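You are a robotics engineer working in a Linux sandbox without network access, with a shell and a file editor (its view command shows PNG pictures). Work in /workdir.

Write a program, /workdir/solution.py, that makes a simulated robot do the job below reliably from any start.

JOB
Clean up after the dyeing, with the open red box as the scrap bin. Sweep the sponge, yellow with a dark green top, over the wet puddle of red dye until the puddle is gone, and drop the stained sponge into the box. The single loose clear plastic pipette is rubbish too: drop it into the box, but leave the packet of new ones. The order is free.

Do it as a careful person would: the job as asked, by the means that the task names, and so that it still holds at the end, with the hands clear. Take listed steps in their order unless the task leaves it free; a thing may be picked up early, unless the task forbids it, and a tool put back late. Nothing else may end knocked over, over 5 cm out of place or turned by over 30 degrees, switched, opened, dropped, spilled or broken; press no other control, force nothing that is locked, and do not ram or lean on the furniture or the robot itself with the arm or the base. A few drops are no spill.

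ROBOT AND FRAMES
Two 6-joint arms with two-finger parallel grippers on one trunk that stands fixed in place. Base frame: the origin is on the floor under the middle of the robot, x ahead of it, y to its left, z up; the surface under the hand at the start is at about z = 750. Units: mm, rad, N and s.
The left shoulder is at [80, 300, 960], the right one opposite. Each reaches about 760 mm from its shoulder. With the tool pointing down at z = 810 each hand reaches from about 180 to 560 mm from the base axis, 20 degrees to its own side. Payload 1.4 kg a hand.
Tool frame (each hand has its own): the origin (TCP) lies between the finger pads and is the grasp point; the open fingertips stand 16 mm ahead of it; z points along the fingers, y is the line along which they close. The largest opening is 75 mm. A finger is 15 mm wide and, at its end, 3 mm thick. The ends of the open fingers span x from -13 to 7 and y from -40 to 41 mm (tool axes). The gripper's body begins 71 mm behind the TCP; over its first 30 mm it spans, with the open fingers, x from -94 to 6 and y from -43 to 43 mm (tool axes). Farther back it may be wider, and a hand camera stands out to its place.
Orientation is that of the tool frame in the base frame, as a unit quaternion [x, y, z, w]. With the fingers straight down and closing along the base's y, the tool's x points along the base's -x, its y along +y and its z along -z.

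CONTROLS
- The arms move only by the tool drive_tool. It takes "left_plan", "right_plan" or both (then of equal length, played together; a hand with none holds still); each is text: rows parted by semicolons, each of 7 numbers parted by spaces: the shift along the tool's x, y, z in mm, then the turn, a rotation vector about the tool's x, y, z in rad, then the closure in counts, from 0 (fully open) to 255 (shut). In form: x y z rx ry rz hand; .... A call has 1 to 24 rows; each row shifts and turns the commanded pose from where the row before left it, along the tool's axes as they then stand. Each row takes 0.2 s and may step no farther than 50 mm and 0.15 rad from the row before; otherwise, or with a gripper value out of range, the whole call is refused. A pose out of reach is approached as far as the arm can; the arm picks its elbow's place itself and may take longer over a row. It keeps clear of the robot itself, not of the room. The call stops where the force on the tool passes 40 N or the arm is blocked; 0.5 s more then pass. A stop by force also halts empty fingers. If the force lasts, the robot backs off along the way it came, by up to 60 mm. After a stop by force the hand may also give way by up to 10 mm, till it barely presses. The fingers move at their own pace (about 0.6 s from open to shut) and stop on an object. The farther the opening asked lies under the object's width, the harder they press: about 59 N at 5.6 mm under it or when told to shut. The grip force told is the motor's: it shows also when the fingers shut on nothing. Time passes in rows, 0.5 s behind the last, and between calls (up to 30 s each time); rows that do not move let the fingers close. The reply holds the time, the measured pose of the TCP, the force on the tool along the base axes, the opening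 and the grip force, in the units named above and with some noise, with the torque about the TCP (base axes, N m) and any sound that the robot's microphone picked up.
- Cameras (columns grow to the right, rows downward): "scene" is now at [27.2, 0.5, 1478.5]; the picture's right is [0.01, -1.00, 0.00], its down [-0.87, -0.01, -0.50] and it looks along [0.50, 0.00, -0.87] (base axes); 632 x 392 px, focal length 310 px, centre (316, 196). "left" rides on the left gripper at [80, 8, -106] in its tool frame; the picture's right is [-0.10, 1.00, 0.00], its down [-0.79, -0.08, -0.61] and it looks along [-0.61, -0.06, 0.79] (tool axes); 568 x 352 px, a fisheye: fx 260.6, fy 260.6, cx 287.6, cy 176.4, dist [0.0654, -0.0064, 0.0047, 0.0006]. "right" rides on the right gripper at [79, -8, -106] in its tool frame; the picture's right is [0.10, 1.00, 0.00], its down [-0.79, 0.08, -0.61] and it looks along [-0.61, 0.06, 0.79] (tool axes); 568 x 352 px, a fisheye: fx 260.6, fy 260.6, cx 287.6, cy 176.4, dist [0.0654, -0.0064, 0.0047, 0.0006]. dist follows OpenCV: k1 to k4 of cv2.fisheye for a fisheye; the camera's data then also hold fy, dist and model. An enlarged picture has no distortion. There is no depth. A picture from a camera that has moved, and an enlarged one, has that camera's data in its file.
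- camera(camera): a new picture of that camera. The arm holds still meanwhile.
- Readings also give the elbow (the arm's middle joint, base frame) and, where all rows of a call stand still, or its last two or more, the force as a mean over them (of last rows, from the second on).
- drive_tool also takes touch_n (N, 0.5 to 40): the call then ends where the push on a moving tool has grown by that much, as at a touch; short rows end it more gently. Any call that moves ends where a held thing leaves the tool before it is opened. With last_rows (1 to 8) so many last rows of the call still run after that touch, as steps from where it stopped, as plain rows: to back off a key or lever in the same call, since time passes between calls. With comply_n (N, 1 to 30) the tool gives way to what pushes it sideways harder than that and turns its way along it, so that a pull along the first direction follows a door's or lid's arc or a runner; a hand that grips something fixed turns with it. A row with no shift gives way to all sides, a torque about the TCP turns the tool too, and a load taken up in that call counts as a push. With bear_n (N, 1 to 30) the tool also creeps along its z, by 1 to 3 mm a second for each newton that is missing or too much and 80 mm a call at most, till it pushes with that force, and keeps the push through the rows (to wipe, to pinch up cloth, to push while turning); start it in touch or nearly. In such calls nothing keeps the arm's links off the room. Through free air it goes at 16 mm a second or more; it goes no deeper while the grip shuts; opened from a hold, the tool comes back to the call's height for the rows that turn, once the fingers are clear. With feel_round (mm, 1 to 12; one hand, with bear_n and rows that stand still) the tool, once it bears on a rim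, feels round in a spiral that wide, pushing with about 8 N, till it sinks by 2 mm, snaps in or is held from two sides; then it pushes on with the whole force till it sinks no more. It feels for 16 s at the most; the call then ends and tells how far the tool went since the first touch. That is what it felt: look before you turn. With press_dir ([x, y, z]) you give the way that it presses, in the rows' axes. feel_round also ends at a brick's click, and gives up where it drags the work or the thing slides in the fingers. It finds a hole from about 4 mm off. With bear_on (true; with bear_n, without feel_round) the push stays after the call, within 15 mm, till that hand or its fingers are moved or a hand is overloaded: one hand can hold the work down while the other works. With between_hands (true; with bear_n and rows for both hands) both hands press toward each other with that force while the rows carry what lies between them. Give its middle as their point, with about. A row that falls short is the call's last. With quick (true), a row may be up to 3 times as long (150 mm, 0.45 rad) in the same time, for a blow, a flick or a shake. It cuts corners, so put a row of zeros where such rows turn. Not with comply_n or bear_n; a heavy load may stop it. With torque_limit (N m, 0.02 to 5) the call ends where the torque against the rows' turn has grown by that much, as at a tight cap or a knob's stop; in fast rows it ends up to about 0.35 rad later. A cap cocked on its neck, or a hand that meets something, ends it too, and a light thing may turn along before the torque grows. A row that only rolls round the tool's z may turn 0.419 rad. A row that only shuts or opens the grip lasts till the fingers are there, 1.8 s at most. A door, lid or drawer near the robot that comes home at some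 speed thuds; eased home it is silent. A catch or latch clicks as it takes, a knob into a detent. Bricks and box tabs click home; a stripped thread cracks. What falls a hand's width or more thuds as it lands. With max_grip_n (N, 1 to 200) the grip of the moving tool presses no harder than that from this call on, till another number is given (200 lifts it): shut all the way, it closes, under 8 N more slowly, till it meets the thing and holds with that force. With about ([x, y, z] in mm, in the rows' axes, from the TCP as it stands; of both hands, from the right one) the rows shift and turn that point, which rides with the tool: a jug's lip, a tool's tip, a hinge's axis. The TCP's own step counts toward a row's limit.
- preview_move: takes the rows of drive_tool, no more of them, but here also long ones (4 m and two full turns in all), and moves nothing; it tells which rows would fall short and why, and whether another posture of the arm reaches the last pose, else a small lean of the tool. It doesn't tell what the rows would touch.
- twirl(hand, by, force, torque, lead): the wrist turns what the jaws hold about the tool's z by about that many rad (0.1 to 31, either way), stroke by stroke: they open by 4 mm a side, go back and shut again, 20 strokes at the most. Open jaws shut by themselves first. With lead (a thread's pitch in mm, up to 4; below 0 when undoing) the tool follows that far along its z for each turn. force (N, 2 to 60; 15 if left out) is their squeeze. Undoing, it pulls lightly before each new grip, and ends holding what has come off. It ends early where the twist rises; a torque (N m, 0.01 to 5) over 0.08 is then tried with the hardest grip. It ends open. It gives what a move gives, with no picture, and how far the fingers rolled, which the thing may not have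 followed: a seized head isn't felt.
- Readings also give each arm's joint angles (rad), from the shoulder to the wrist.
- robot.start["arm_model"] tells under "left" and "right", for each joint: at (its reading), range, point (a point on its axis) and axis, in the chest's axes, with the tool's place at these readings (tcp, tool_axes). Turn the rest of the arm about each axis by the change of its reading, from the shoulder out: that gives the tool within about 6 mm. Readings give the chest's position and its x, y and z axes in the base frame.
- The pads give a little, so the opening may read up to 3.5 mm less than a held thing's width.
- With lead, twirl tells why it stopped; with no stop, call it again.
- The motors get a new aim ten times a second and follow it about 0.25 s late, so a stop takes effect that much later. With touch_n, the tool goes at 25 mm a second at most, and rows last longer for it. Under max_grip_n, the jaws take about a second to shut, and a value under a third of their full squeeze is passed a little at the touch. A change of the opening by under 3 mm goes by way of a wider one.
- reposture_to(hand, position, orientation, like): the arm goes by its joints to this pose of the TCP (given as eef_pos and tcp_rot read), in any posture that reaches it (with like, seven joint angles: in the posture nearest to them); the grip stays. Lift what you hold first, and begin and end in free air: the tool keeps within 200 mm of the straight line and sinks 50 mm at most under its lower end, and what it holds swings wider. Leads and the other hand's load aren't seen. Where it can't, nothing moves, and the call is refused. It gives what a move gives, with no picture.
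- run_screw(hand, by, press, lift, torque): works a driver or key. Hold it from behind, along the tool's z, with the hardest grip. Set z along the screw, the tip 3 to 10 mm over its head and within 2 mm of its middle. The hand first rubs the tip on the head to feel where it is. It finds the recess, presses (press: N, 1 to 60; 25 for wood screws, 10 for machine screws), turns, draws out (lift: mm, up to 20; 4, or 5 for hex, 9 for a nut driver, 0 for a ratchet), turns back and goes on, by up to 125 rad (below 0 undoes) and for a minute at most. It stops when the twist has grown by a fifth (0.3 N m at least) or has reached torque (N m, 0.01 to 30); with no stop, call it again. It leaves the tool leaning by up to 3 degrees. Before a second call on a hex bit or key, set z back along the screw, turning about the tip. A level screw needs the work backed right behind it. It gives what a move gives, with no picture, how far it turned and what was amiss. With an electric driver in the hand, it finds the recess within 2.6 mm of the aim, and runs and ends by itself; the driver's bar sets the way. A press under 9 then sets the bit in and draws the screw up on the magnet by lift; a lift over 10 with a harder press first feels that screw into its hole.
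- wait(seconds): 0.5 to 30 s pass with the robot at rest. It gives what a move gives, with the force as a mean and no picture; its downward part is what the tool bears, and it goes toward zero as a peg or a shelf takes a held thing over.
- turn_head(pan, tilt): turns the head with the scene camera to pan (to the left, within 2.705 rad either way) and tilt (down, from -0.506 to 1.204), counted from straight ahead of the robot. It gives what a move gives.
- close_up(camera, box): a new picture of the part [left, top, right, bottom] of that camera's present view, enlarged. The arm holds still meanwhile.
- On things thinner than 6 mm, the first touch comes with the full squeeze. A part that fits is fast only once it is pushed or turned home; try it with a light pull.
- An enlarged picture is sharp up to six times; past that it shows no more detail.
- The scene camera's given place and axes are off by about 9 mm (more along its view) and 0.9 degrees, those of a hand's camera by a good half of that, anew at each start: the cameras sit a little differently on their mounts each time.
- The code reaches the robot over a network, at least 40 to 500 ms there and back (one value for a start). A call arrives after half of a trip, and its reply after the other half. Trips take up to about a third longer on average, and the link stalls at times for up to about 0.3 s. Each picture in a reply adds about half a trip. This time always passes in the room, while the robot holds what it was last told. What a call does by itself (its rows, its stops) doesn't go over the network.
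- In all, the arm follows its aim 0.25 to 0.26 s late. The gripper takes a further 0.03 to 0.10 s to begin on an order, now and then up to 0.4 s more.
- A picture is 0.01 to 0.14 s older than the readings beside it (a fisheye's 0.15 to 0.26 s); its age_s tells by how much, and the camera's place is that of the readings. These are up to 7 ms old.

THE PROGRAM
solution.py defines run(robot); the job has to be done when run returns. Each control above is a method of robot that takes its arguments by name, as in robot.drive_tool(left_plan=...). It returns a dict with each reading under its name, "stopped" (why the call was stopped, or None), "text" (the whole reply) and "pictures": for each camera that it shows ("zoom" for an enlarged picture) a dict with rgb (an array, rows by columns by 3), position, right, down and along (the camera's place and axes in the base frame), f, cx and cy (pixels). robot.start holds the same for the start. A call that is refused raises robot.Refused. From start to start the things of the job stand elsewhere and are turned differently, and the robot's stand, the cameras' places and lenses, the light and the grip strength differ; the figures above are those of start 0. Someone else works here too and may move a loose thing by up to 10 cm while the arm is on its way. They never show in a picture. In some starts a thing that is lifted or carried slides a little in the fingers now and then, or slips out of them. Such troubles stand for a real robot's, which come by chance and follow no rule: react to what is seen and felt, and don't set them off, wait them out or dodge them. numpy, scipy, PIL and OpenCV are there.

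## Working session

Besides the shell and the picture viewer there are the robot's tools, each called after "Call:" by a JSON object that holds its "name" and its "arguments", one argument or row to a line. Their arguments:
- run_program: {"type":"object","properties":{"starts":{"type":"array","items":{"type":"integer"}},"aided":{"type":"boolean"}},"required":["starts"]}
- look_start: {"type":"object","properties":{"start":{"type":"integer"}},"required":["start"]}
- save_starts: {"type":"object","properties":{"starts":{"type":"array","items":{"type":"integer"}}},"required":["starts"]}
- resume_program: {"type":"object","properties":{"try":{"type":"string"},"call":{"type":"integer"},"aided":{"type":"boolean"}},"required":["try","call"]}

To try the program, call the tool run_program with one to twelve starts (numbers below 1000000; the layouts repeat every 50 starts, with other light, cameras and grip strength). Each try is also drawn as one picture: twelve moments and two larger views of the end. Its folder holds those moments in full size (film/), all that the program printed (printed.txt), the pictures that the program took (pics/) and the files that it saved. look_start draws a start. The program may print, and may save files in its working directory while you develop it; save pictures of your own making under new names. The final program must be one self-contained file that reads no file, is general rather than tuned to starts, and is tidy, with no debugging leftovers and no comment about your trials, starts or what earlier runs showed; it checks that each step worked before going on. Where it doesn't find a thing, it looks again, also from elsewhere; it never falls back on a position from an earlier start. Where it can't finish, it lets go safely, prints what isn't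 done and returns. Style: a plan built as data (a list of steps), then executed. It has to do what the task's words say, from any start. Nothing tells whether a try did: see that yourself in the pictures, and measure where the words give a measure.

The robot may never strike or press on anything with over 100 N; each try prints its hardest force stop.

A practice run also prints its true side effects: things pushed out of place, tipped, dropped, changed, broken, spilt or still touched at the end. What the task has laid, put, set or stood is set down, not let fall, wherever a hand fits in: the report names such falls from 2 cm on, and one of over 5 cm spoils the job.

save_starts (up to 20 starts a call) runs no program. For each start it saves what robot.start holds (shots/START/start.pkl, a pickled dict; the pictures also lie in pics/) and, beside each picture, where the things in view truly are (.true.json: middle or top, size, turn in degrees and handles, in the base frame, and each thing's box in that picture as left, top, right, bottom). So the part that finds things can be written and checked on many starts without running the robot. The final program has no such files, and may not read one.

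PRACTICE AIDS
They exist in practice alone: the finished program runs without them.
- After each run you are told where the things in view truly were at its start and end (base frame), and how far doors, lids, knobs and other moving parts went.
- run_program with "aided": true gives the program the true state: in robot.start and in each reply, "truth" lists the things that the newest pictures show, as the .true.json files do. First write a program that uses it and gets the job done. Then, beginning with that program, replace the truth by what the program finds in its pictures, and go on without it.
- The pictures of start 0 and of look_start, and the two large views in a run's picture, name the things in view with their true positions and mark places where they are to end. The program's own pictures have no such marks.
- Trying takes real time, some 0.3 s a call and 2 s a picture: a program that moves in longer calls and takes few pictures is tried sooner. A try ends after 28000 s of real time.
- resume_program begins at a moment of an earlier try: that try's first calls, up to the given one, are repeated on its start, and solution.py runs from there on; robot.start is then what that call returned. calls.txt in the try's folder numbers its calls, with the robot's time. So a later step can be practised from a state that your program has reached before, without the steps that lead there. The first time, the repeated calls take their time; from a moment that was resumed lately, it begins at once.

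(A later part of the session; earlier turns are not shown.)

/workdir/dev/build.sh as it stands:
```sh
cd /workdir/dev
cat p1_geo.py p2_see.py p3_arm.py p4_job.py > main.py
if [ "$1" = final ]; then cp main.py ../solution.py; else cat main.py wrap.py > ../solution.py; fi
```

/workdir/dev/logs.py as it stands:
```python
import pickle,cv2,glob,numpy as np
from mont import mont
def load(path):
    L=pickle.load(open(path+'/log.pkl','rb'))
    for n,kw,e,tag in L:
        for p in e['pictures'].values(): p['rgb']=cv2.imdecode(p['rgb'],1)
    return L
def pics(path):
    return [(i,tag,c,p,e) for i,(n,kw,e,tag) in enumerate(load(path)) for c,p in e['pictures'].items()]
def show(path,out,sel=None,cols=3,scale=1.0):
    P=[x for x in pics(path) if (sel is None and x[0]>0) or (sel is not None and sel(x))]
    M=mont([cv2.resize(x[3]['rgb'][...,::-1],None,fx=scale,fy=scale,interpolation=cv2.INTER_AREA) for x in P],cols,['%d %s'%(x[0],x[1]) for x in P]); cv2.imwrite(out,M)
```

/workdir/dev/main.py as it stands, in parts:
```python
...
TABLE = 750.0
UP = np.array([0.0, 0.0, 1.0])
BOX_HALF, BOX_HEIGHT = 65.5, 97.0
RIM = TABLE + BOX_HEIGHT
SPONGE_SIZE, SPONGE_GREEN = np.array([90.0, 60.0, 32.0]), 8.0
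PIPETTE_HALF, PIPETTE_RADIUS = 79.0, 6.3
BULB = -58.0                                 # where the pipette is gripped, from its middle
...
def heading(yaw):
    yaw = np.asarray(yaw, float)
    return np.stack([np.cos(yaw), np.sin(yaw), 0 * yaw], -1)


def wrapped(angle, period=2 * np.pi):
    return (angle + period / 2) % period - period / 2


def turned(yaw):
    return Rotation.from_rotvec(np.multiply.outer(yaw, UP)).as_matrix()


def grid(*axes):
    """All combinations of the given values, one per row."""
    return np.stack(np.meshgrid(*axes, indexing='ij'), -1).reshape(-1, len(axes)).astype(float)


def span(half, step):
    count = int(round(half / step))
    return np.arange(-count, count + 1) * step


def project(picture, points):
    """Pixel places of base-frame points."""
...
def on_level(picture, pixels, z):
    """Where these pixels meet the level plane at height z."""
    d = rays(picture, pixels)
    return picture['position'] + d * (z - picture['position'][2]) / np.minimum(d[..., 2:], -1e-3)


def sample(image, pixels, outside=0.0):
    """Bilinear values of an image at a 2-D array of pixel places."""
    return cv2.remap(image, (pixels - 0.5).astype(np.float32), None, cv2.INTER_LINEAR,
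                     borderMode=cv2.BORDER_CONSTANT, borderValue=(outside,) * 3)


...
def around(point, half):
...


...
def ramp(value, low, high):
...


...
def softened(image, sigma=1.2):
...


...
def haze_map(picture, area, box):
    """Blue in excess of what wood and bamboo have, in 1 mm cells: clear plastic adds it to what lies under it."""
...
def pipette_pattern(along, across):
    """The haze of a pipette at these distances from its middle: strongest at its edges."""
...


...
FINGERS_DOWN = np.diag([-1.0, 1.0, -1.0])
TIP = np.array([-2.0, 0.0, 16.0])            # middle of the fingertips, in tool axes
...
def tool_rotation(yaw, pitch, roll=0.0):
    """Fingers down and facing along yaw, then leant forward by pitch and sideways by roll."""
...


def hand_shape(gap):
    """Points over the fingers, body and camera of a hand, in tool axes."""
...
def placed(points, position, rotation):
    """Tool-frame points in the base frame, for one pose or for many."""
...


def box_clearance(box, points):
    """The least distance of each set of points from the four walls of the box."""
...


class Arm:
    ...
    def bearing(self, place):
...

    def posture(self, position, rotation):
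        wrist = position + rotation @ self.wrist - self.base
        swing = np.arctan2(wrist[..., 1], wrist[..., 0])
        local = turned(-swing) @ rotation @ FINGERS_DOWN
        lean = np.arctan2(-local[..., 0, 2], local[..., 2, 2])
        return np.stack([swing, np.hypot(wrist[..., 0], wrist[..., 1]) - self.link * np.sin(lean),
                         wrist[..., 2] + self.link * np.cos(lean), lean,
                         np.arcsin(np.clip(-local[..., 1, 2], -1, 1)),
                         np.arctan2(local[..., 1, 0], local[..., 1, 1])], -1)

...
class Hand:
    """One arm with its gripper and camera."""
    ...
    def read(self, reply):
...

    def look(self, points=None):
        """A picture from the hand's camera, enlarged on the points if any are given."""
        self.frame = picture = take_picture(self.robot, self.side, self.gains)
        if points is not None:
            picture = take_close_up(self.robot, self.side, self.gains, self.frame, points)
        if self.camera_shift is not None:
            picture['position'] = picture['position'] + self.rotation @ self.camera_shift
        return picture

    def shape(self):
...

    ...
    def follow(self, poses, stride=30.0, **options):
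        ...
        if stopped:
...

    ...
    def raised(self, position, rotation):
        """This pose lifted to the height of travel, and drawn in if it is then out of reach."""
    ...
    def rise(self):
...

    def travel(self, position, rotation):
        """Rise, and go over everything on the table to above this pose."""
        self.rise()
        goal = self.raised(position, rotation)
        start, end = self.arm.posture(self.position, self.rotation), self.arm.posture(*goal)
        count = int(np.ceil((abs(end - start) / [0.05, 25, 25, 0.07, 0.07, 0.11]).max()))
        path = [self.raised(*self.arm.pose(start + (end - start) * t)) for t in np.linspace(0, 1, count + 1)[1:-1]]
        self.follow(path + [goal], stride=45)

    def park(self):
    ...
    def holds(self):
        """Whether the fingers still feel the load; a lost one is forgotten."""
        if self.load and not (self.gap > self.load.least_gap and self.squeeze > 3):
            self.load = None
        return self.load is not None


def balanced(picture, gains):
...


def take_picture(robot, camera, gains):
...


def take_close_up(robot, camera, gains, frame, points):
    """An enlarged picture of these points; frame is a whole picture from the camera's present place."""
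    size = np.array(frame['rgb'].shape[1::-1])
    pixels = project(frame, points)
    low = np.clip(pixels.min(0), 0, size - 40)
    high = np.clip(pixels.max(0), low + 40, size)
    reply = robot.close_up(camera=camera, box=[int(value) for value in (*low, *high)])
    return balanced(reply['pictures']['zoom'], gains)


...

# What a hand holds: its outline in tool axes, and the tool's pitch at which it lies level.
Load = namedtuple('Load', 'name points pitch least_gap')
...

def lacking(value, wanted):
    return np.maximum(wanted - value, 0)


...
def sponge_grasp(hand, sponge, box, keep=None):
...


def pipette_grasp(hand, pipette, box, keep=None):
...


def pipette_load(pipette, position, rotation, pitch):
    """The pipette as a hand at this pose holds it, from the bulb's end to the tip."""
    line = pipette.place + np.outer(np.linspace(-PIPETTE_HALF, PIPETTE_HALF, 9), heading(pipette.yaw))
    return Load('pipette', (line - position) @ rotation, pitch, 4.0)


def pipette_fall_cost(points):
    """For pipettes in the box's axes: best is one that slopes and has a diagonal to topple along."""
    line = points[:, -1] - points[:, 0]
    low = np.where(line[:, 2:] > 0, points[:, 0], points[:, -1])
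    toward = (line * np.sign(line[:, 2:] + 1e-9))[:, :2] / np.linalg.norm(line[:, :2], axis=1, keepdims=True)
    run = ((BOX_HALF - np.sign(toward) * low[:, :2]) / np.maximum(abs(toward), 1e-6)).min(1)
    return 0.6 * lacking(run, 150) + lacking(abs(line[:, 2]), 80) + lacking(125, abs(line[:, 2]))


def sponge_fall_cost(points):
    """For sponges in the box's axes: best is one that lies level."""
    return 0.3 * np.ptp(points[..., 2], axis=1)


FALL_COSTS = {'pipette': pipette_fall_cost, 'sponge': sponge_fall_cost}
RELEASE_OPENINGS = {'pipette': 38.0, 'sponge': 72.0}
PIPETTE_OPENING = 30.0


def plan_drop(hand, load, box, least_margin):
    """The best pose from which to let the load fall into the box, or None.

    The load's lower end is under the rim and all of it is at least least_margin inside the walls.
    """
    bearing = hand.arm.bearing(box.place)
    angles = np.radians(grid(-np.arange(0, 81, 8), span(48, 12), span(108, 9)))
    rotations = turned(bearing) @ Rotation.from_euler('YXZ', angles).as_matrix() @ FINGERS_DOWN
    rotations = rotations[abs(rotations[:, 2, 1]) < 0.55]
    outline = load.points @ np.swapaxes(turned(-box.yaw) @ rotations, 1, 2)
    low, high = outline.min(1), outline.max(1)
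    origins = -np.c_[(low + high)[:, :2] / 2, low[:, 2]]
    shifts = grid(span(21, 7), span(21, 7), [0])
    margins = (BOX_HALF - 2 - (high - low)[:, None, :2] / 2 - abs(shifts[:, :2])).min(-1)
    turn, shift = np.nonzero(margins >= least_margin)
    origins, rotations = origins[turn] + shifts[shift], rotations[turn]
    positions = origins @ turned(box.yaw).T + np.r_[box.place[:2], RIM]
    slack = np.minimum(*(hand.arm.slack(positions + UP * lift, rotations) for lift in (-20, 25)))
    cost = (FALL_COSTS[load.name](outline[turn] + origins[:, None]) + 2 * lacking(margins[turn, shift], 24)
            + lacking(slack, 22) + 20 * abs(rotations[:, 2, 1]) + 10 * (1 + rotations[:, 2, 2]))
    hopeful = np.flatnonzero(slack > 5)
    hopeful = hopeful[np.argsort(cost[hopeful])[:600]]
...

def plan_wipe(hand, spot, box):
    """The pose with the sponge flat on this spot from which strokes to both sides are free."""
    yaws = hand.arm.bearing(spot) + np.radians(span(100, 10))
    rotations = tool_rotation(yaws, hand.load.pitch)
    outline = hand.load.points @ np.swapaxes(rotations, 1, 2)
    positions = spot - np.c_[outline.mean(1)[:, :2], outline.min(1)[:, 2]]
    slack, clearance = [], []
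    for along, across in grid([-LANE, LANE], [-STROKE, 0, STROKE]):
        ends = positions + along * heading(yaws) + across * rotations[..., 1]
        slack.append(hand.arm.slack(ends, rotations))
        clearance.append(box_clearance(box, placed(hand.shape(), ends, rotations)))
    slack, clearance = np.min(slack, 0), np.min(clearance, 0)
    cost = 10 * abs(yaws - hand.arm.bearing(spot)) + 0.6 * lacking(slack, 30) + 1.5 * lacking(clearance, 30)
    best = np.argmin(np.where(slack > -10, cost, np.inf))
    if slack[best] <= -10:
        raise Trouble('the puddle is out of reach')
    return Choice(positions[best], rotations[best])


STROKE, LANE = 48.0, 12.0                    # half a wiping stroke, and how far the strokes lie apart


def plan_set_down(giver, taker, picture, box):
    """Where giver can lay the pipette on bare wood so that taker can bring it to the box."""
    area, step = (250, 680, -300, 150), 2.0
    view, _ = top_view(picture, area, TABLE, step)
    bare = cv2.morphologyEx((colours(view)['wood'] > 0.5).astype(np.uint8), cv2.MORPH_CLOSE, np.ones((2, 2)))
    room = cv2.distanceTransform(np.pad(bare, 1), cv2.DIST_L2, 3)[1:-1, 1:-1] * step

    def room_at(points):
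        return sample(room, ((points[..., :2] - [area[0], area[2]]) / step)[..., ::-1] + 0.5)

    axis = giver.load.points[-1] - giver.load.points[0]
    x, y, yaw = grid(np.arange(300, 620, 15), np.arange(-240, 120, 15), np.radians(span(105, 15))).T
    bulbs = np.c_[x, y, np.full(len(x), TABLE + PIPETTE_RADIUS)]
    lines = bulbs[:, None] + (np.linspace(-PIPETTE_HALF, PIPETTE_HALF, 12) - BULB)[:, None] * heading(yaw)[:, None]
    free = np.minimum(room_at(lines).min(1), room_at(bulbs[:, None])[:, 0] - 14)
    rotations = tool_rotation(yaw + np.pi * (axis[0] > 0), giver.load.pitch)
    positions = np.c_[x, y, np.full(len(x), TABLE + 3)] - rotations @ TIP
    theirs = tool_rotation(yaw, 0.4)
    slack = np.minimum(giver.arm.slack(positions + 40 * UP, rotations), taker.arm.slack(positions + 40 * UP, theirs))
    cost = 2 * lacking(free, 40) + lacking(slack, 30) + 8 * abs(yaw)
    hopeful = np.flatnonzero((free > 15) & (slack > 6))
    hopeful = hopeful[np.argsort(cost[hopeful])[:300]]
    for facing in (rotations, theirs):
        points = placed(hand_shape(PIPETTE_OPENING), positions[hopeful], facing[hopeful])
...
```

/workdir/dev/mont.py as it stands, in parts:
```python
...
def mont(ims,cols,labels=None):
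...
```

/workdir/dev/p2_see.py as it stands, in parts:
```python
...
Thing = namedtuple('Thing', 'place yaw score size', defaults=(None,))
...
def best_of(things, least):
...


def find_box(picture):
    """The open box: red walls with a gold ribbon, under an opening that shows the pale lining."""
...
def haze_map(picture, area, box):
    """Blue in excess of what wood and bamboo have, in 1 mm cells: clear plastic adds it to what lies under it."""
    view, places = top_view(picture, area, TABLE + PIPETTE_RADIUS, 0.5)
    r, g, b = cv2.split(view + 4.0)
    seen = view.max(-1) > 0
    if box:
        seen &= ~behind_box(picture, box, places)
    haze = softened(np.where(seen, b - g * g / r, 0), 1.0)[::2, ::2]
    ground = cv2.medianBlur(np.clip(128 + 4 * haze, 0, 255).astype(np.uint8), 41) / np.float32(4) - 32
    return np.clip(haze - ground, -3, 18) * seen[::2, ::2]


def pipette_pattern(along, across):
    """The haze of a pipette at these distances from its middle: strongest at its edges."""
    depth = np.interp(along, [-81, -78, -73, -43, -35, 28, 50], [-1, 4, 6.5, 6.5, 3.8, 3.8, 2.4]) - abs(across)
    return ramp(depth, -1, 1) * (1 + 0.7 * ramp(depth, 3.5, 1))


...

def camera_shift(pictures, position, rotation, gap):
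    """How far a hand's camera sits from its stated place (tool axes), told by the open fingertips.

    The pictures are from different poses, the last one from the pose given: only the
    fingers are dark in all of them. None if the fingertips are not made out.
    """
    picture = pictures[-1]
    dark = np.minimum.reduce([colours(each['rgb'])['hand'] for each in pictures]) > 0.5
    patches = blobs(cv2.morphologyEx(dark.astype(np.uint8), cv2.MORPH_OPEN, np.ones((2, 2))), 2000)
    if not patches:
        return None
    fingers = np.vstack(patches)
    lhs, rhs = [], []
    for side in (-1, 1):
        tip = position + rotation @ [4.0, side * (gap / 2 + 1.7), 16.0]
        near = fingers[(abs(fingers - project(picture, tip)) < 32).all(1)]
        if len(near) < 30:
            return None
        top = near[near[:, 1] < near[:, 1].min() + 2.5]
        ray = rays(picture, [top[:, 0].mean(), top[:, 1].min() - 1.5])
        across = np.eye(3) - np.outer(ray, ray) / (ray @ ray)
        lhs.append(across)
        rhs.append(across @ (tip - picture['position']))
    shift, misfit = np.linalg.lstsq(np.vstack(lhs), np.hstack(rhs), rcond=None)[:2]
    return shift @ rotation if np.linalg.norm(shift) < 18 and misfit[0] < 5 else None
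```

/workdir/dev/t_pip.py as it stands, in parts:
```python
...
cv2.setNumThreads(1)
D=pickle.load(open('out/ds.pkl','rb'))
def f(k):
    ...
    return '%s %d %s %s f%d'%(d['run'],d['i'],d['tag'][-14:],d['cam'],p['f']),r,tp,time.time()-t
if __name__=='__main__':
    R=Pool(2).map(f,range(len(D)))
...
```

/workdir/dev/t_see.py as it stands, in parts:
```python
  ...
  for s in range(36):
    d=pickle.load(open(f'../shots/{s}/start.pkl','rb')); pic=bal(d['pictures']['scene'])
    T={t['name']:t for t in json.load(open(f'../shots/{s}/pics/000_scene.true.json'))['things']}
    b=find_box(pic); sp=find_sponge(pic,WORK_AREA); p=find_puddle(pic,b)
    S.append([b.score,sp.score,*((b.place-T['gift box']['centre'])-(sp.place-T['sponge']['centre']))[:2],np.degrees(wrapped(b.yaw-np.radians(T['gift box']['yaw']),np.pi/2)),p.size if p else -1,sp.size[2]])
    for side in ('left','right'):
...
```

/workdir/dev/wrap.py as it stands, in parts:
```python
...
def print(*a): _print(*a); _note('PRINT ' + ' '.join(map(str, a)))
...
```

```bash
cd /workdir/dev; cat > t_pip0.py <<'E'
from logs import *
from main import *
import pickle,time
from multiprocessing import Pool
cv2.setNumThreads(1)
D=pickle.load(open('out/ds.pkl','rb'))
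first=np.array([-88,-11]); pattern=pipette_pattern(*np.meshgrid(np.arange(first[0],50),span(11,1)))
def f(k):
    d=D[k]; p=balanced(d['p'],d['g'])
    c=on_level(p,[p['cx'],p['cy']],756); c=np.clip(c,[400,-200,0],[700,400,999])
    if d['cam']!='scene' and d['t']: c=np.array(d['t']['centre'])
    area=around(c,250 if d['cam']=='scene' else 150)
    haze=haze_map(p,area,None)
    def bm(pose,along,across):
        cells=np.stack(np.meshgrid(along,across),-1)
        image=sample(haze,(pose[:2]+cells@turned(pose[2])[:2,:2].T)[...,::-1]+0.5); image+=(cells.sum(-1)%2-0.5).astype(np.float32)
        _,score,_,(column,row)=cv2.minMaxLoc(cv2.matchTemplate(image,pattern,cv2.TM_CCOEFF_NORMED))
        return score,pose+turned(pose[2])@[*(cells[row,column]-first),0]
    reach=span(np.hypot(*haze.shape)/2,1)
    rough=sorted([bm(np.r_[np.array(haze.shape)/2,yaw],reach,reach) for yaw in np.radians(np.arange(0,360,4))],key=lambda m:-m[0])[:8]
    out=[]
    for _,pose in rough:
        score,pose=max([bm(pose+[0,0,t]+s*heading(pose[2]+np.pi/2),np.arange(-94,56),span(16,1)) for t,s in grid(span(.049,.007),[0,.5])],key=lambda m:m[0])
        pl=np.r_[pose[:2]+[area[0],area[2]],756.3]
        g=np.stack(np.meshgrid(np.arange(-100,100,.5),np.arange(-20,20.1,.5)),-1)
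        rgb=sample(p['rgb'],project(p,pl+g[...,:1]*heading(pose[2])+g[...,1:]*heading(pose[2]+np.pi/2)))
        tp=np.array(d['t']['centre']) if d['t'] else None
        ok=tp is not None and np.linalg.norm((pl-tp)[:2])<32 and abs(wrapped(pose[2]-np.radians(d['t']['yaw'])))<0.15 and tp[2]<765
        out.append(dict(n='%s %d %s f%d'%(d['run'],d['i'],d['cam'],p['f']),ncc=score,pl=pl,yaw=pose[2],rgb=rgb,ok=ok,f=p['f'],cam=d['cam']))
    return out
if __name__=='__main__':
    R=Pool(2).map(f,[k for k in range(len(D)) if D[k]['c']=='zoom' or (D[k]['cam']!='scene' and D[k]['i']>0)])
    pickle.dump(R,open('out/cands.pkl','wb'))
E
time python t_pip0.py; cat > t_pip1.py <<'E'
from logs import *
from main import *
import pickle
R=pickle.load(open('out/cands.pkl','rb'))
along,across=np.meshgrid(np.arange(-100,100,1.),np.arange(-20,20.1,1.))
T=pipette_pattern(along,across)
def cc(a,b):
    a=a-a.mean(); b=b-b.mean(); return (a*b).sum()/np.sqrt((a*a).sum()*(b*b).sum()+1e-6)
def feats(c):
    r,g,b=cv2.split(c['rgb']+4); h=softened(b-g*g/r,1.0)[::2,::2]; h=np.clip(h-np.median(h),-3,18)
    w=(slice(9,32),slice(12,150)); H,t=h[w],T[w]
    part=cc(H-H.mean(1,keepdims=True),t-t.mean(1,keepdims=True))
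    gy,gx=np.gradient(softened(h,.7)); ty,tx=np.gradient(softened(T,.7))
    gc=(gx*tx+gy*ty)[w].sum()/np.sqrt((gx*gx+gy*gy)[w].sum()*(tx*tx+ty*ty)[w].sum())
    R_=softened(r,1)[::2,::2]; ins=T[w]>0.8
    tr=np.abs(np.log(R_[w][ins]/np.median(R_[w][~ins]))).mean()
    amp=np.polyfit(t.ravel(),H.ravel(),1)[0]
    return c['ncc'],part,gc,tr,amp
pos=[];neg=[]
for cs in R:
    p=[c for c in cs if c['ok']]
    if p: pos.append(max(p,key=lambda c:c['ncc']))
    neg+=[c for c in cs if not c['ok'] and not any(np.linalg.norm(c['pl']-q['pl'])<60 for q in p)]
for c in pos+neg: c['F']=feats(c)
key=lambda c:c['F'][0]+c['F'][1]+c['F'][2]
pos.sort(key=key); neg.sort(key=key,reverse=True)
seen=set(); neg=[c for c in neg if not (c['n'] in seen or seen.add(c['n']))]
print(len(pos),len(neg))
for c in pos[:16]: print('P',c['n'],np.round(c['F'],2))
for c in neg[:12]: print('N',c['n'],np.round(c['F'],2),c['pl'].round())
ims=[]
for c in pos[:4]+neg[:8]:
    r,g,b=cv2.split(c['rgb']+4); h=softened(b-g*g/r,1.0)
    ims+=[np.clip(c['rgb'][...,::-1]*1.4,0,255).astype(np.uint8),np.clip(100+(h-np.median(h))*10,0,255).astype(np.uint8)]
cv2.imwrite('out/a.png',mont(ims,4))
E
python t_pip1.py
```

```text
33 117
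P 007_start0 10 scene f1872 [0.52 0.57 0.4  0.26 6.92]
P 005_start22 5 scene f629 [ 0.6   0.68  0.61  0.31 11.09]
P 005_start13 5 scene f630 [ 0.6   0.73  0.69  0.3  10.32]
P 005_start13 6 scene f1039 [ 0.61  0.74  0.7   0.29 10.53]
P 007_start0 120 scene f687 [0.77 0.7  0.65 0.04 4.44]
P 007_start0 83 scene f687 [0.77 0.7  0.66 0.04 4.47]
P 007_start0 43 scene f687 [0.76 0.73 0.65 0.04 4.32]
P 007_start0 211 scene f687 [0.77 0.72 0.66 0.04 4.36]
P 007_start0 177 scene f687 [0.78 0.71 0.65 0.04 4.42]
P 007_start0 226 scene f687 [0.77 0.71 0.66 0.04 4.38]
P 005_start22 6 scene f1050 [ 0.62  0.78  0.75  0.3  11.71]
P 007_start0 225 scene f687 [0.77 0.73 0.66 0.04 4.44]
P 007_start0 113 scene f687 [0.78 0.73 0.67 0.04 4.39]
P 007_start0 224 scene f687 [0.78 0.74 0.68 0.04 4.44]
P 007_start0 116 scene f929 [0.77 0.75 0.7  0.04 4.53]
P 005_start9 5 scene f628 [ 0.89  0.8   0.77  0.29 10.81]
N 007_start0 4 left f260 [0.8  0.44 0.63 0.28 7.19] [439. 156. 756.]
N 005_start20 6 scene f1046 [0.73 0.48 0.61 0.68 7.5 ] [624.  95. 756.]
N 007_start0 83 scene f687 [0.7  0.56 0.55 0.3  7.2 ] [ 594. -145.  756.]
N 007_start0 113 scene f687 [0.69 0.56 0.55 0.3  7.17] [ 594. -145.  756.]
N 007_start0 43 scene f687 [0.69 0.54 0.55 0.3  7.1 ] [ 594. -145.  756.]
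N 007_start0 29 scene f869 [0.69 0.54 0.55 0.3  6.98] [ 594. -145.  756.]
N 005_start20 5 scene f628 [0.65 0.54 0.58 0.4  7.43] [553.  19. 756.]
N 007_start0 28 scene f687 [0.68 0.51 0.52 0.3  7.01] [ 594. -144.  756.]
N 007_start0 15 left f260 [0.62 0.37 0.5  0.63 4.28] [446. 166. 756.]
N 007_start0 6 right f260 [ 0.  0. nan  0.  0.] [471. 421. 756.]
N 007_start0 116 scene f929 [0.7  0.53 0.55 0.32 7.14] [ 594. -144.  756.]
N 007_start0 118 scene f962 [0.69 0.53 0.55 0.31 7.06] [ 594. -145.  756.]
real	2m54.241s
user	5m6.162s
sys	0m5.412s
/workdir/dev/t_pip1.py:14: RuntimeWarning: invalid value encountered in scalar divide
  gc=(gx*tx+gy*ty)[w].sum()/np.sqrt((gx*gx+gy*gy)[w].sum()*(tx*tx+ty*ty)[w].sum())
```

View /workdir/dev/out/a.png

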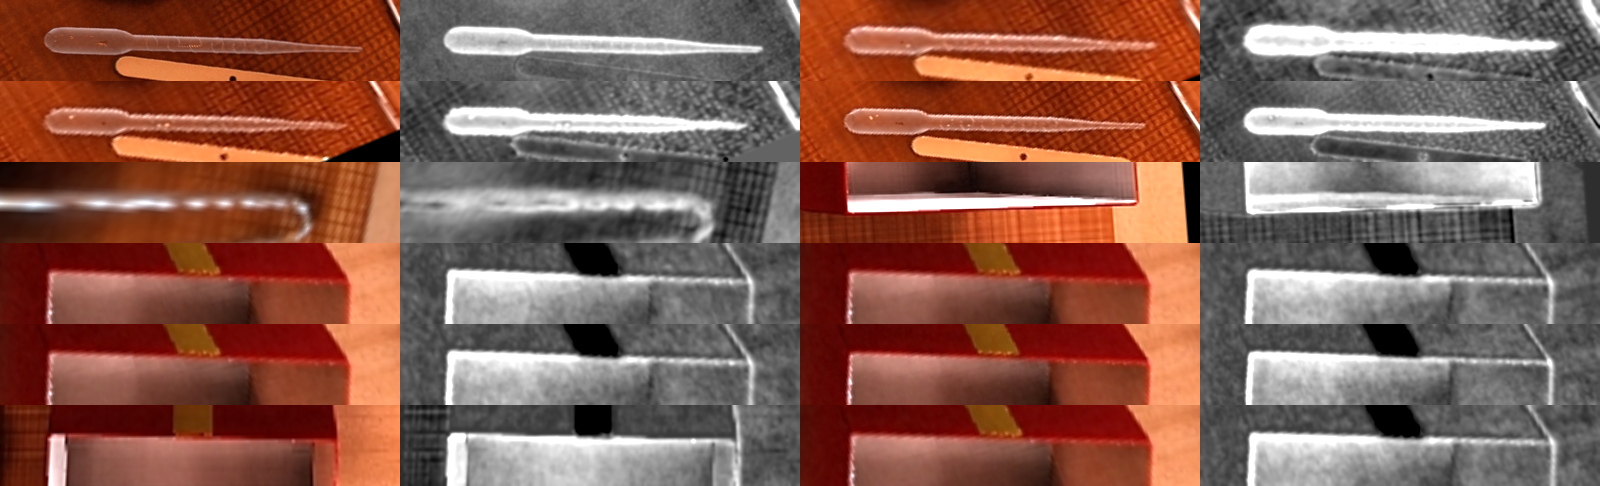

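```bash
cd /workdir/dev; cat > t1.py <<'E'
from t_pip0 import *
k=[k for k,d in enumerate(D) if d['run']=='007_start0' and d['i']==10][0]
for c in f(k): print(round(c['ncc'],2),c['pl'].round(),np.degrees(c['yaw']).round(1),c['ok'])
d=D[k]; p=balanced(d['p'],d['g']); h=haze_map(p,around([490,260],150),None)
cv2.imwrite('out/a.png',cv2.resize(np.clip(60+h*10,0,255).astype(np.uint8),None,fx=2,fy=2))
E
python t1.py
```

```text
0.63 [429. 189. 756.] 186.0 False
0.61 [439. 191. 756.] 8.8 False
0.61 [416. 188. 756.] 186.8 False
0.59 [448. 192. 756.] 6.8 False
0.61 [421. 189. 756.] 189.2 False
0.6 [456. 194. 756.] 9.6 False
0.52 [488. 265. 756.] 30.8 True
0.53 [432. 164. 756.] 0.0 False
```

```bash
cd /workdir/dev; cat > t1.py <<'E'
from t_pip0 import *
k=[k for k,d in enumerate(D) if d['run']=='007_start0' and d['i']==10][0]
d=D[k]; p=balanced(d['p'],d['g']); area=around([490,260],150); haze=haze_map(p,area,None)
def bm(pose,along,across):
        cells=np.stack(np.meshgrid(along,across),-1)
        image=sample(haze,(pose[:2]+cells@turned(pose[2])[:2,:2].T)[...,::-1]+0.5); image+=(cells.sum(-1)%2-0.5).astype(np.float32)
        _,score,_,(column,row)=cv2.minMaxLoc(cv2.matchTemplate(image,pattern,cv2.TM_CCOEFF_NORMED))
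        return score,pose+turned(pose[2])@[*(cells[row,column]-first),0]
reach=span(np.hypot(*haze.shape)/2,1)
for y in range(26,42,2): print(y,bm(np.r_[150,150,np.radians(y)],reach,reach))
print(on_level(p,[p['cx'],p['cy']],756),p['cx'],p['cy'],p['rgb'].shape)
E
python t1.py
```

```text
26 (0.3868148624897003, array([138.40388441, 153.24501205,   0.45378561]))
28 (0.5232738256454468, array([189.45266402, 182.30305407,   0.48869219]))
30 (0.7187206745147705, array([148.23205081, 157.06217783,   0.52359878]))
32 (0.9150275588035583, array([148.30479017, 158.37414256,   0.55850536]))
34 (0.8558061122894287, array([148.01356949, 158.30987929,   0.59341195]))
36 (0.6023167967796326, array([146.32796672, 158.45672345,   0.62831853]))
38 (0.44387635588645935, array([189.47427332, 187.18577344,   0.66322512]))
40 (0.3393913209438324, array([133.36703248, 146.4865414 ,   0.6981317 ]))
[ 5.56339211e+02 -7.28218370e-01  7.56000000e+02] 919.1 54.3 (392, 632, 3)
```

```bash
cd /workdir/dev; python - <<'E'
s=open('p2_see.py').read()
a=s.index('def pipette_pattern'); b=s.index('def camera_shift')
new='''def pipette_pattern(step):
    """Cells over a pipette, as (along, across) from its middle, and the haze that each should show."""
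    cells = np.stack(np.meshgrid(np.arange(-88, 50, step), span(10, step)), -1)
    half = np.interp(cells[..., 0], [-81, -78, -73, -43, -35, 28, 50], [-1, 4, 6.5, 6.5, 3.8, 3.8, 2.4])
    depth = half - abs(cells[..., 1])
    return cells, ramp(depth, -1.3 * step, 1.3 * step) * (1 + 0.7 * ramp(depth, 3.5, 1))


def map_patches(image, poses, cells):
    """What a map of 1 mm cells holds at these cells around each pose (row, column, yaw)."""
    places = cells.reshape(-1, 2) @ turned(poses[:, 2])[:, :2, :2].transpose(0, 2, 1) + poses[:, None, :2]
    return sample(image, places.reshape(-1, cells.shape[1], 2)[..., ::-1] + 0.5).reshape(-1, *cells.shape[:2])


def likeness(patches, pattern, axis):
    """Correlation of each patch with the pattern, apart from their means along these axes."""
    patches, pattern = (each - each.mean(axis, keepdims=True) for each in (patches, pattern))
    return (patches * pattern).sum((1, 2)) / np.sqrt(((patches ** 2).sum((1, 2)) + 100) * (pattern ** 2).sum())


def pipette_candidates(haze, count):
    """Poses (row, column, yaw) in a haze map at which a pipette's outline fits roughly."""
    cells, pattern = pipette_pattern(2)
    haze, reach = softened(haze), span(np.hypot(*haze.shape) / 2, 2)
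    everywhere = np.stack(np.meshgrid(reach, reach), -1)
    grain = np.float32(everywhere.sum(-1) % 4 / 4)
    found = []
    for yaw in np.radians(np.arange(0, 360, 2.5)):
        middle = np.r_[np.array(haze.shape) / 2, yaw]
        fit = cv2.matchTemplate(map_patches(haze, middle[None], everywhere)[0] + grain, pattern, cv2.TM_CCOEFF_NORMED)
        _, score, _, (column, row) = cv2.minMaxLoc(fit)
        found.append((score, middle + turned(yaw) @ [*(everywhere[row, column] - cells[0, 0]), 0]))
    distinct = []
    for _, pose in sorted(found, key=lambda match: -match[0]):
        if all(np.linalg.norm((pose - other)[:2]) > 60 or abs(wrapped(pose[2] - other[2])) > 0.2 for other in distinct):
            distinct.append(pose)
    return distinct[:count]


def find_pipette(picture, area, least, box=None):
    """The loose pipette; its yaw points from the bulb to the tip.

    It has to fit as a whole, and also in what sets it apart from any straight line.
    """
    haze = haze_map(picture, area, box)
    cells, pattern = pipette_pattern(1)
    found = []
    for best in pipette_candidates(haze, 8):
        for slide, shift, turn in ((3, 1, 0.015), (0.8, 0.3, 0.005)):
            poses = best + grid(span(3 * slide, slide), span(2 * shift, shift), span(2 * turn, turn)) @ turned(best[2]).T
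            patches = map_patches(haze, poses, cells)
            fits = np.array([likeness(patches, pattern, axis) for axis in ((-2, -1), -1)])
            pick = np.argmax(fits.sum(0))
            best = poses[pick]
        found.append(Thing(np.r_[best[:2] + [area[0], area[2]], TABLE + PIPETTE_RADIUS], best[2], fits[:, pick].min()))
    return best_of(found, least)


'''
s=s[:a]+new+s[b:]
s=s.replace("softened(np.where(seen, b - g * g / r, 0), 1.0)[::2, ::2]","softened(np.where(seen, b - g * g / r, 0), 1.4)[::2, ::2]")
open('p2_see.py','w').write(s)
E
sh build.sh; cat > t_pip.py <<'E'
from logs import *
from main import *
import pickle,time
from multiprocessing import Pool
cv2.setNumThreads(1)
D=pickle.load(open('out/ds.pkl','rb'))
def f(k):
    d=D[k]; p=balanced(d['p'],d['g']); t=time.time()
    c=on_level(p,np.array(p['rgb'].shape[1::-1])/2,756)
    c=np.clip(c,[400,-200,0],[700,400,999])
    tp=np.array(d['t']['centre']) if d['t'] else None
    if d['cam']!='scene' and tp is not None: c=tp
    r=find_pipette(p,around(c,250 if d['cam']=='scene' else 150),0,find_box(p) if d['cam']=='scene' else None)
    return '%s %d %s %s f%d'%(d['run'],d['i'],d['tag'][-14:],d['cam'],p['f']),r,tp,time.time()-t
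if __name__=='__main__':
    R=Pool(2).map(f,[k for k in range(len(D)) if D[k]['c']=='zoom' or (D[k]['cam']!='scene' and D[k]['i']>0)])
    pos=[];neg=[]
    for n,r,tp,t in R:
        if not r: continue
        (pos if tp is not None and np.linalg.norm((r.place-tp)[:2])<32 else neg).append((round(float(r.score),2),n,r.place[:2].round(),round(float(np.degrees(r.yaw)),1)))
    print('POS',[p[0] for p in sorted(pos)]); [print(p) for p in sorted(pos)[:8]]
    print('NEG'); [print(p) for p in sorted(neg,key=lambda p:-p[0])[:10]]
    print(max(r[3] for r in R))
E
time python t_pip.py
```

```text
POS [0.48, 0.72, 0.73, 0.75, 0.75, 0.75, 0.76, 0.76, 0.77, 0.77, 0.77, 0.79, 0.84, 0.85, 0.85, 0.87, 0.87, 0.87, 0.88, 0.9, 0.9, 0.91, 0.91, 0.91, 0.92, 0.92, 0.92, 0.93, 0.93, 0.93, 0.94, 0.94]
(0.48, '006_start0 16 spheld right f260', array([485., 236.]), 199.5)
(0.72, '007_start0 120 ox/search/view scene f687', array([408., -73.]), 28.1)
(0.73, '007_start0 83 ox/search/view scene f687', array([408., -73.]), 27.8)
(0.75, '007_start0 177 ox/search/view scene f687', array([408., -73.]), 28.1)
(0.75, '007_start0 226 se_sponge/view scene f687', array([408., -73.]), 27.8)
(0.75, '007_start0 43 ox/search/view scene f687', array([408., -73.]), 27.8)
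(0.76, '007_start0 211 ox/search/view scene f687', array([407., -73.]), 27.8)
(0.76, '007_start0 225 ox/search/view scene f687', array([408., -73.]), 27.8)
NEG
(0.53, '006_start0 9 shape scene f1205', array([588.,  44.]), 137.5)
(0.51, '007_start0 178 e_pipette/view scene f1014', array([408., 189.]), 185.5)
(0.5, '004_start0 43 spdown right f260', array([565., 233.]), 198.9)
(0.5, '007_start0 73 /pipette_under left f260', array([505., 511.]), 103.1)
(0.5, '007_start0 140 /pipette_under left f260', array([590., 352.]), 99.5)
(0.49, '007_start0 138 /pipette_under left f260', array([590., 352.]), 99.5)
(0.48, '004_start0 46 spheld right f260', array([421., 217.]), 201.1)
(0.48, '007_start0 119 e_pipette/view scene f2898', array([809., 267.]), 10.9)
(0.48, '007_start0 214 has_moved/view scene f958', array([ 692., -309.]), 8.1)
(0.47, '004_start0 44 spdown scene f1581', array([479., -45.]), 275.6)
2.4116122722625732
real	1m7.829s
user	2m1.640s
sys	0m3.522s
```

```bash
cd /workdir/dev; python - <<'E'
s=open('p3_arm.py').read()
s=s.replace('''    def look(self, points=None):
        """A picture from the hand's camera, enlarged on the points if any are given."""
        self.frame = picture = take_picture(self.robot, self.side, self.gains)
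        if points is not None:
            picture = take_close_up(self.robot, self.side, self.gains, self.frame, points)
        if self.camera_shift is not None:
''','''    def look(self):
        picture = take_picture(self.robot, self.side, self.gains)
        if self.camera_shift is not None:
''')
s=s.replace('''        """Rise, and go over everything on the table to above this pose."""
        self.rise()
        goal = self.raised(position, rotation)
        start, end = self.arm.posture(self.position, self.rotation), self.arm.posture(*goal)
        count = int(np.ceil((abs(end - start) / [0.05, 25, 25, 0.07, 0.07, 0.11]).max()))
        path = [self.raised(*self.arm.pose(start + (end - start) * t)) for t in np.linspace(0, 1, count + 1)[1:-1]]
        self.follow(path + [goal], stride=45)
''','''        """Rise, and go over everything on the table to above this pose, swinging while the arm is short."""
        self.rise()
        goal = self.raised(position, rotation)
        start, end = self.arm.posture(self.position, self.rotation), self.arm.posture(*goal)
        t = np.linspace(0, 1, 101)[:, None]
        outward = np.sign(self.arm.distance(goal[0]) - self.arm.distance(self.position))
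        postures = start + (end - start) * (t + outward * t * (1 - t) * [1, -1, 0, -1, 0, 0])
        effort = np.cumsum((abs(np.diff(postures, axis=0)) / [0.07, 30, 30, 0.09, 0.09, 0.11]).max(1))
        path = [self.raised(*self.arm.pose(postures[i])) for i in np.searchsorted(effort, np.arange(1, effort[-1]))]
        self.follow(path + [goal], stride=45)
''')
s=s.replace('''    def posture(self, position, rotation):
''','''    def distance(self, place):
        return np.hypot(*(place - self.base)[:2])

    def posture(self, position, rotation):
''')
s=s.replace('''        if self.load and not (self.gap > self.load.least_gap and self.squeeze > 3):
''','''        if self.load and not (self.gap > 4 and self.squeeze > 3):
''')
s=s.replace('''def take_close_up(robot, camera, gains, frame, points):
    """An enlarged picture of these points; frame is a whole picture from the camera's present place."""''','''def take_close_up(robot, camera, gains, frame, points):
    """An enlarged picture of these points; frame is a whole picture from the camera's present place."""''')
open('p3_arm.py','w').write(s)

s=open('p4_job.py').read()
a=s.index('# What a hand holds'); b=s.index('def lacking')
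s=s[:a]+'''PIPETTE_OPENING = 30.0                       # the fingers' opening around the pipette's bulb
GRIP = 18.0
STROKE, LANE = 48.0, 12.0                    # half a wiping stroke, and how far the strokes lie apart

Choice = namedtuple('Choice', 'position rotation pitch', defaults=(0.0,))
# What a hand holds: its kind, its outline in tool axes, and the pose at which it was picked up.
Load = namedtuple('Load', 'kind points grasp')
# How a thing is let go: the fingers' opening, the margin wanted inside the box, and what makes a good fall.
Kind = namedtuple('Kind', 'name opening margin fall_cost')


'''+s[b:]
a=s.index('def pipette_load'); b=s.index('def plan_wipe')
s=s[:a]+'''def pipette_fall_cost(points):
    """For pipettes in the box's axes: best is one that slopes and has a diagonal to topple along."""
    line = points[:, -1] - points[:, 0]
    low = np.where(line[:, 2:] > 0, points[:, 0], points[:, -1])
    toward = (line * np.sign(line[:, 2:] + 1e-9))[:, :2] / np.linalg.norm(line[:, :2], axis=1, keepdims=True)
    run = ((BOX_HALF - np.sign(toward) * low[:, :2]) / np.maximum(abs(toward), 1e-6)).min(1)
    return 0.4 * lacking(run, 140) + 0.5 * lacking(abs(line[:, 2]), 85) + 0.5 * lacking(135, abs(line[:, 2]))


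def sponge_fall_cost(points):
    """For sponges in the box's axes: best is one that lies level."""
    return 0.2 * np.ptp(points[..., 2], axis=1)


PIPETTE = Kind('pipette', 40.0, 30.0, pipette_fall_cost)
SPONGE = Kind('sponge', 72.0, 17.0, sponge_fall_cost)


def pipette_load(pipette, grasp):
    line = pipette.place + np.outer(np.linspace(-PIPETTE_HALF, PIPETTE_HALF, 5), heading(pipette.yaw))
    return Load(PIPETTE, (line - grasp.position) @ grasp.rotation, grasp)


def sponge_load(sponge, grasp):
    corners = grid(*[[-half, half] for half in sponge.size / 2]) @ turned(sponge.yaw).T + sponge.place
    return Load(SPONGE, (corners - grasp.position) @ grasp.rotation, grasp)


def plan_drop(hand, load, box, least_margin):
    """The best pose from which to let the load fall into the box, or None.

    The load's lower end is under the rim and at least least_margin inside the walls.
    Higher parts may be nearer to the walls, since they follow it in.
    """
    angles = np.radians(grid(-np.arange(0, 81, 8), span(48, 12), span(105, 7.5)))
    rotations = turned(hand.arm.bearing(box.place)) @ Rotation.from_euler('YXZ', angles).as_matrix() @ FINGERS_DOWN
    outline = load.points @ np.swapaxes(turned(-box.yaw) @ rotations, 1, 2)
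    bottom = outline[..., 2:].min(1, keepdims=True)
    leeway = 0.2 * (outline[..., 2:] - bottom)
    low, high = (outline[..., :2] + leeway).min(1), (outline[..., :2] - leeway).max(1)
    shifts = grid(span(24, 6), span(24, 6), [-10, -28, -46])
    margins = (BOX_HALF - 2 - (high - low)[:, None] / 2 - abs(shifts[:, :2])).min(-1)
    turn, shift = np.nonzero(margins >= least_margin)
    origins, rotations = shifts[shift] - np.c_[(low + high) / 2, bottom[:, 0]][turn], rotations[turn]
    positions = origins @ turned(box.yaw).T + np.r_[box.place[:2], RIM]
    slack = np.minimum(*(hand.arm.slack(positions + UP * lift, rotations) for lift in (0, 25 - shifts[shift, 2:])))
    cost = (load.kind.fall_cost(outline[turn] + origins[:, None]) + 2 * lacking(margins[turn, shift], load.kind.margin)
            + lacking(slack, 22) + 0.25 * shifts[shift, 2] + 15 * abs(rotations[:, 2, 1]) + 10 * rotations[:, 2, 2])
    order = np.flatnonzero(slack > 5)
    order = order[np.argsort(cost[order])]
    shape = hand_shape(load.kind.opening)
    for first in range(0, len(order), 500):
        batch = order[first:first + 500]
        clear = batch[box_clearance(box, placed(shape, positions[batch], rotations[batch])) > 16]
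        if len(clear):
            return Choice(positions[clear[0]], rotations[clear[0]])
    return None


'''+s[b:]
s=s.replace('''STROKE, LANE = 48.0, 12.0                    # half a wiping stroke, and how far the strokes lie apart


def plan_set_down''','def plan_set_down')
s=s.replace('hand.load.pitch','hand.load.grasp.pitch').replace('giver.load.pitch','giver.load.grasp.pitch')
open('p4_job.py','w').write(s)
E
sh build.sh
cat > t_plan.py <<'E'
import pickle,json,time,types
from main import *
tm=0
for s in range(36):
    d=pickle.load(open(f'../shots/{s}/start.pkl','rb')); rb=types.SimpleNamespace(start=d)
    T={}
    for c in ['scene','left','right']:
        for t in json.load(open(f'../shots/{s}/pics/000_{c}.true.json'))['things']: T[t['name']]=t
    L,R=Hand(rb,'left'),Hand(rb,'right')
    box=Thing(np.array(T['gift box']['centre']),np.radians(T['gift box']['yaw']),1)
    pp=Thing(np.array(T['pipette']['centre']),np.radians(33),1)
    t=time.time()
    g=pipette_grasp(L,pp,box); ld=pipette_load(pp,g); dr=plan_drop(L,ld,box,22); tm=max(tm,time.time()-t)
    o='%d L%.0f R%.0f '%(s,L.arm.distance(box.place),R.arm.distance(box.place))
    def desc(h,ld,dr):
        if not dr: return 'NONE'
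        P=(placed(ld.points,dr.position,dr.rotation)-box.place)@turned(box.yaw); po=np.degrees(h.arm.posture(dr.position,dr.rotation)[3:]).round().astype(int)
        if ld.kind is PIPETTE: return '%s>%s %s'%((P[0]-[0,0,49]).round().astype(int),(P[-1]-[0,0,49]).round().astype(int),po)
        return 'm%.0f z%.0f..%.0f %s'%(63.5-abs(P[:,:2]).max(),P[:,2].min()-49,P[:,2].max()-49,po)
    o+=desc(L,ld,dr)
    if not dr: o+=' R:'+desc(R,ld,plan_drop(R,ld,box,22))
    ts=T['sponge']; c=np.array(ts['corners']); e=max(c[1]-c[0],c[2]-c[1],key=lambda v:np.linalg.norm(v[:2]))
    sp=Thing(np.array(ts['centre']),np.arctan2(e[1],e[0]),1,SPONGE_SIZE); g=sponge_grasp(R,sp,box)
    ld=sponge_load(sp,g);t=time.time()
    o+=' | p%.0f '%(np.degrees(g.pitch))+desc(R,ld,plan_drop(R,ld,box,12)); tm=max(tm,time.time()-t)
    print(o.replace('  ',' '))
print(tm)
E
python t_plan.py
```

```text
0 L669 R565 [ 57 -47 62]>[-39 41 -28] [ 40  13 -103] | p21 m13 z-28..21 [32 0 0]
1 L716 R609 NONE R:[-44 43 69]>[ 33 -32 -46] [ 41 -44 94] | p21 m14 z-28..32 [40 0 0]
2 L712 R532 NONE R:[ 53 -53 57]>[-32 32 -46] [ 15 40 -61] | p21 m14 z-28..21 [32 0 0]
3 L715 R590 NONE R:[44 45 66]>[-33 -35 -46] [ 24 41 -77] | p21 m12 z-28..32 [40 0 0]
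4 L647 R543 [ 58 -38 63]>[-36 28 -46] [ 38 28 -99] | p21 m13 z-28..21 [32 0 0]
5 L694 R608 [-63 57 66]>[ 40 14 -46] [ 42 -60 88] | p0 m13 z-46..39 [40 0 0]
6 L610 R555 [-39 55 67]>[ 29 -32 -46] [ 29 -27 99] | p21 m13 z-28..25 [ 31 -14 -18]
7 L704 R594 [51 55 56]>[-30 -35 -46] [ 46  28 -101] | p21 m14 z-28..34 [40 14 17]
8 L734 R649 [-55 -57 69]>[ 39 41 -10] [ 56 -13 104] | p21 m9 z-28..45 [ 48 -14 -10]
9 L812 R710 NONE R:NONE | p21 m7 z-28..57 [64 0 0]
10 L676 R527 [-12 62 63]>[ 39 -41 -46] [ 37 -29 99] | p0 m7 z-46..33 [32 13 25]
11 L690 R615 NONE R:[-39 43 78]>[ 26 -31 -46] [ 33 43 -93] | p21 m12 z-28..32 [40 0 0]
12 L847 R680 NONE R:[ 52 -57 69]>[ -5 34 -46] [ 42 43 -95] | p21 m11 z-28..50 [56 0 0]
13 L750 R720 NONE R:[-55 54 81]>[ 37 -36 -10] [ 60 -45 99] | p21 m17 z-28..64 [72 0 0]
14 L687 R659 [-50 55 76]>[ 29 -34 -28] [ 51 44 -97] | p21 m7 z-28..50 [56 0 0]
15 L627 R555 [ 42 -54 63]>[-33 33 -46] [ 37 -28 99] | p21 m11 z-28..26 [ 31 -13 -25]
16 L764 R675 NONE R:[51 54 69]>[-28 -19 -46] [ 42 43 -96] | p21 m8 z-28..50 [56 0 0]
17 L683 R626 [-51 55 56]>[ 31 -34 -46] [ 46  28 -101] | p21 m11 z-28..45 [47 14 10]
18 L676 R669 [-57 -54 57]>[ 40 37 -28] [ 48 -13 104] | p21 m7 z-28..50 [56 -1 0]
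19 L814 R633 NONE R:[ 53 -54 52]>[-34 34 -46] [ 38 28 -92] | p21 m8 z-28..41 [48 0 0]
20 L564 R570 [-49 53 63]>[ 28 -31 -46] [ 21 -26 91] | p21 m11 z-28..31 [ 31 -13 -25]
21 L806 R660 NONE R:[-43 -53 63]>[ 34 32 -46] [ 38  28 -100] | p21 m6 z-28..51 [56 15 9]
22 L790 R734 NONE R:NONE | p21 m12 z-28..73 [72 0 0]
23 L638 R564 [-58 -37 63]>[ 37 27 -46] [ 38 -28 99] | p21 m11 z-28..30 [ 31 -14 -18]
24 L724 R617 NONE R:[45 43 78]>[-20 -30 -46] [ 33 -43 94] | p21 m12 z-28..32 [40 0 0]
25 L676 R575 [-58 52 69]>[ 35 -5 -46] [ 42 -43 95] | p21 m13 z-28..25 [31 14 18]
26 L703 R642 [ 56 -44 56]>[-35 36 -46] [ 46  29 -100] | p21 m8 z-28..41 [48 0 0]
27 L662 R551 [ 55 -55 62]>[-37 37 -28] [ 40 -13 104] | p21 m13 z-28..15 [ 24 -13 -32]
28 L702 R606 NONE R:[ 44 -44 69]>[-33 33 -46] [ 41 44 -94] | p21 m14 z-28..32 [40 0 0]
29 L760 R653 NONE R:[52 54 56]>[-32 -33 -46] [ 46 -29 100] | p21 m8 z-28..50 [56 1 0]
30 L820 R646 NONE R:[-59 43 79]>[ 34 18 -46] [ 31 -59 84] | p21 m7 z-28..50 [56 0 0]
31 L754 R645 NONE R:[-37 -58 63]>[ 28 37 -46] [ 38 28 -99] | p21 m9 z-28..43 [ 48 -14 -17]
32 L747 R674 NONE R:[-61 48 66]>[ 38 -2 -46] [ 43 -59 88] | p21 m7 z-28..51 [56 15 9]
33 L571 R481 [-48 -45 70]>[ 25 34 -46] [ 21 -27 98] | p21 m17 z-28..13 [ 16 -13 -32]
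34 L781 R668 NONE R:[12 63 63]>[-38 -41 -46] [ 37 29 -98] | p21 m7 z-28..50 [56 0 0]
35 L784 R679 NONE R:[-56 -63 66]>[-15 41 -46] [ 41 -60 87] | p21 m7 z-28..51 [ 56 -14 -9]
1.9217932224273682
```

```bash
cd /workdir/dev; cat > t1.py <<'E'
import pickle,json,time,types
from main import *
d=pickle.load(open(f'../shots/0/start.pkl','rb')); rb=types.SimpleNamespace(start=d)
R=Hand(rb,'right'); print(R.arm.roll_limit,R.arm.bend_limit)
for rev,pitch in [(0,0),(0,10),(0,21),(0,33),(1,0),(1,10),(1,21)]:
    rot=tool_rotation(0,np.radians(pitch)); g=Choice(np.array([400,0,753.])-rot@TIP,rot,0)
    pp=Thing(np.array([400,0,756.3])-BULB*heading(rev*np.pi),rev*np.pi,1); ld=pipette_load(pp,g)
    o=[]
    for m in (22,12):
      for yaw in (0,22,45):
        lo,hi=600,840
        while hi-lo>8:
            r=(lo+hi)/2; box=Thing(np.array([60+r,-300,798.5]),np.radians(yaw),1)
            if plan_drop(R,ld,box,m): lo=r
            else: hi=r
        o.append(int(lo))
    print(rev,pitch,o)
E
python t1.py
```

```text
2.05949 1.53589
0 0 [765, 765, 750, 765, 765, 750]
0 10 [757, 757, 735, 757, 757, 735]
0 21 [742, 712, 667, 787, 780, 727]
0 33 [750, 757, 712, 802, 787, 757]
1 0 [810, 795, 787, 817, 810, 802]
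1 10 [787, 787, 780, 802, 802, 787]
1 21 [757, 757, 757, 772, 780, 772]
```

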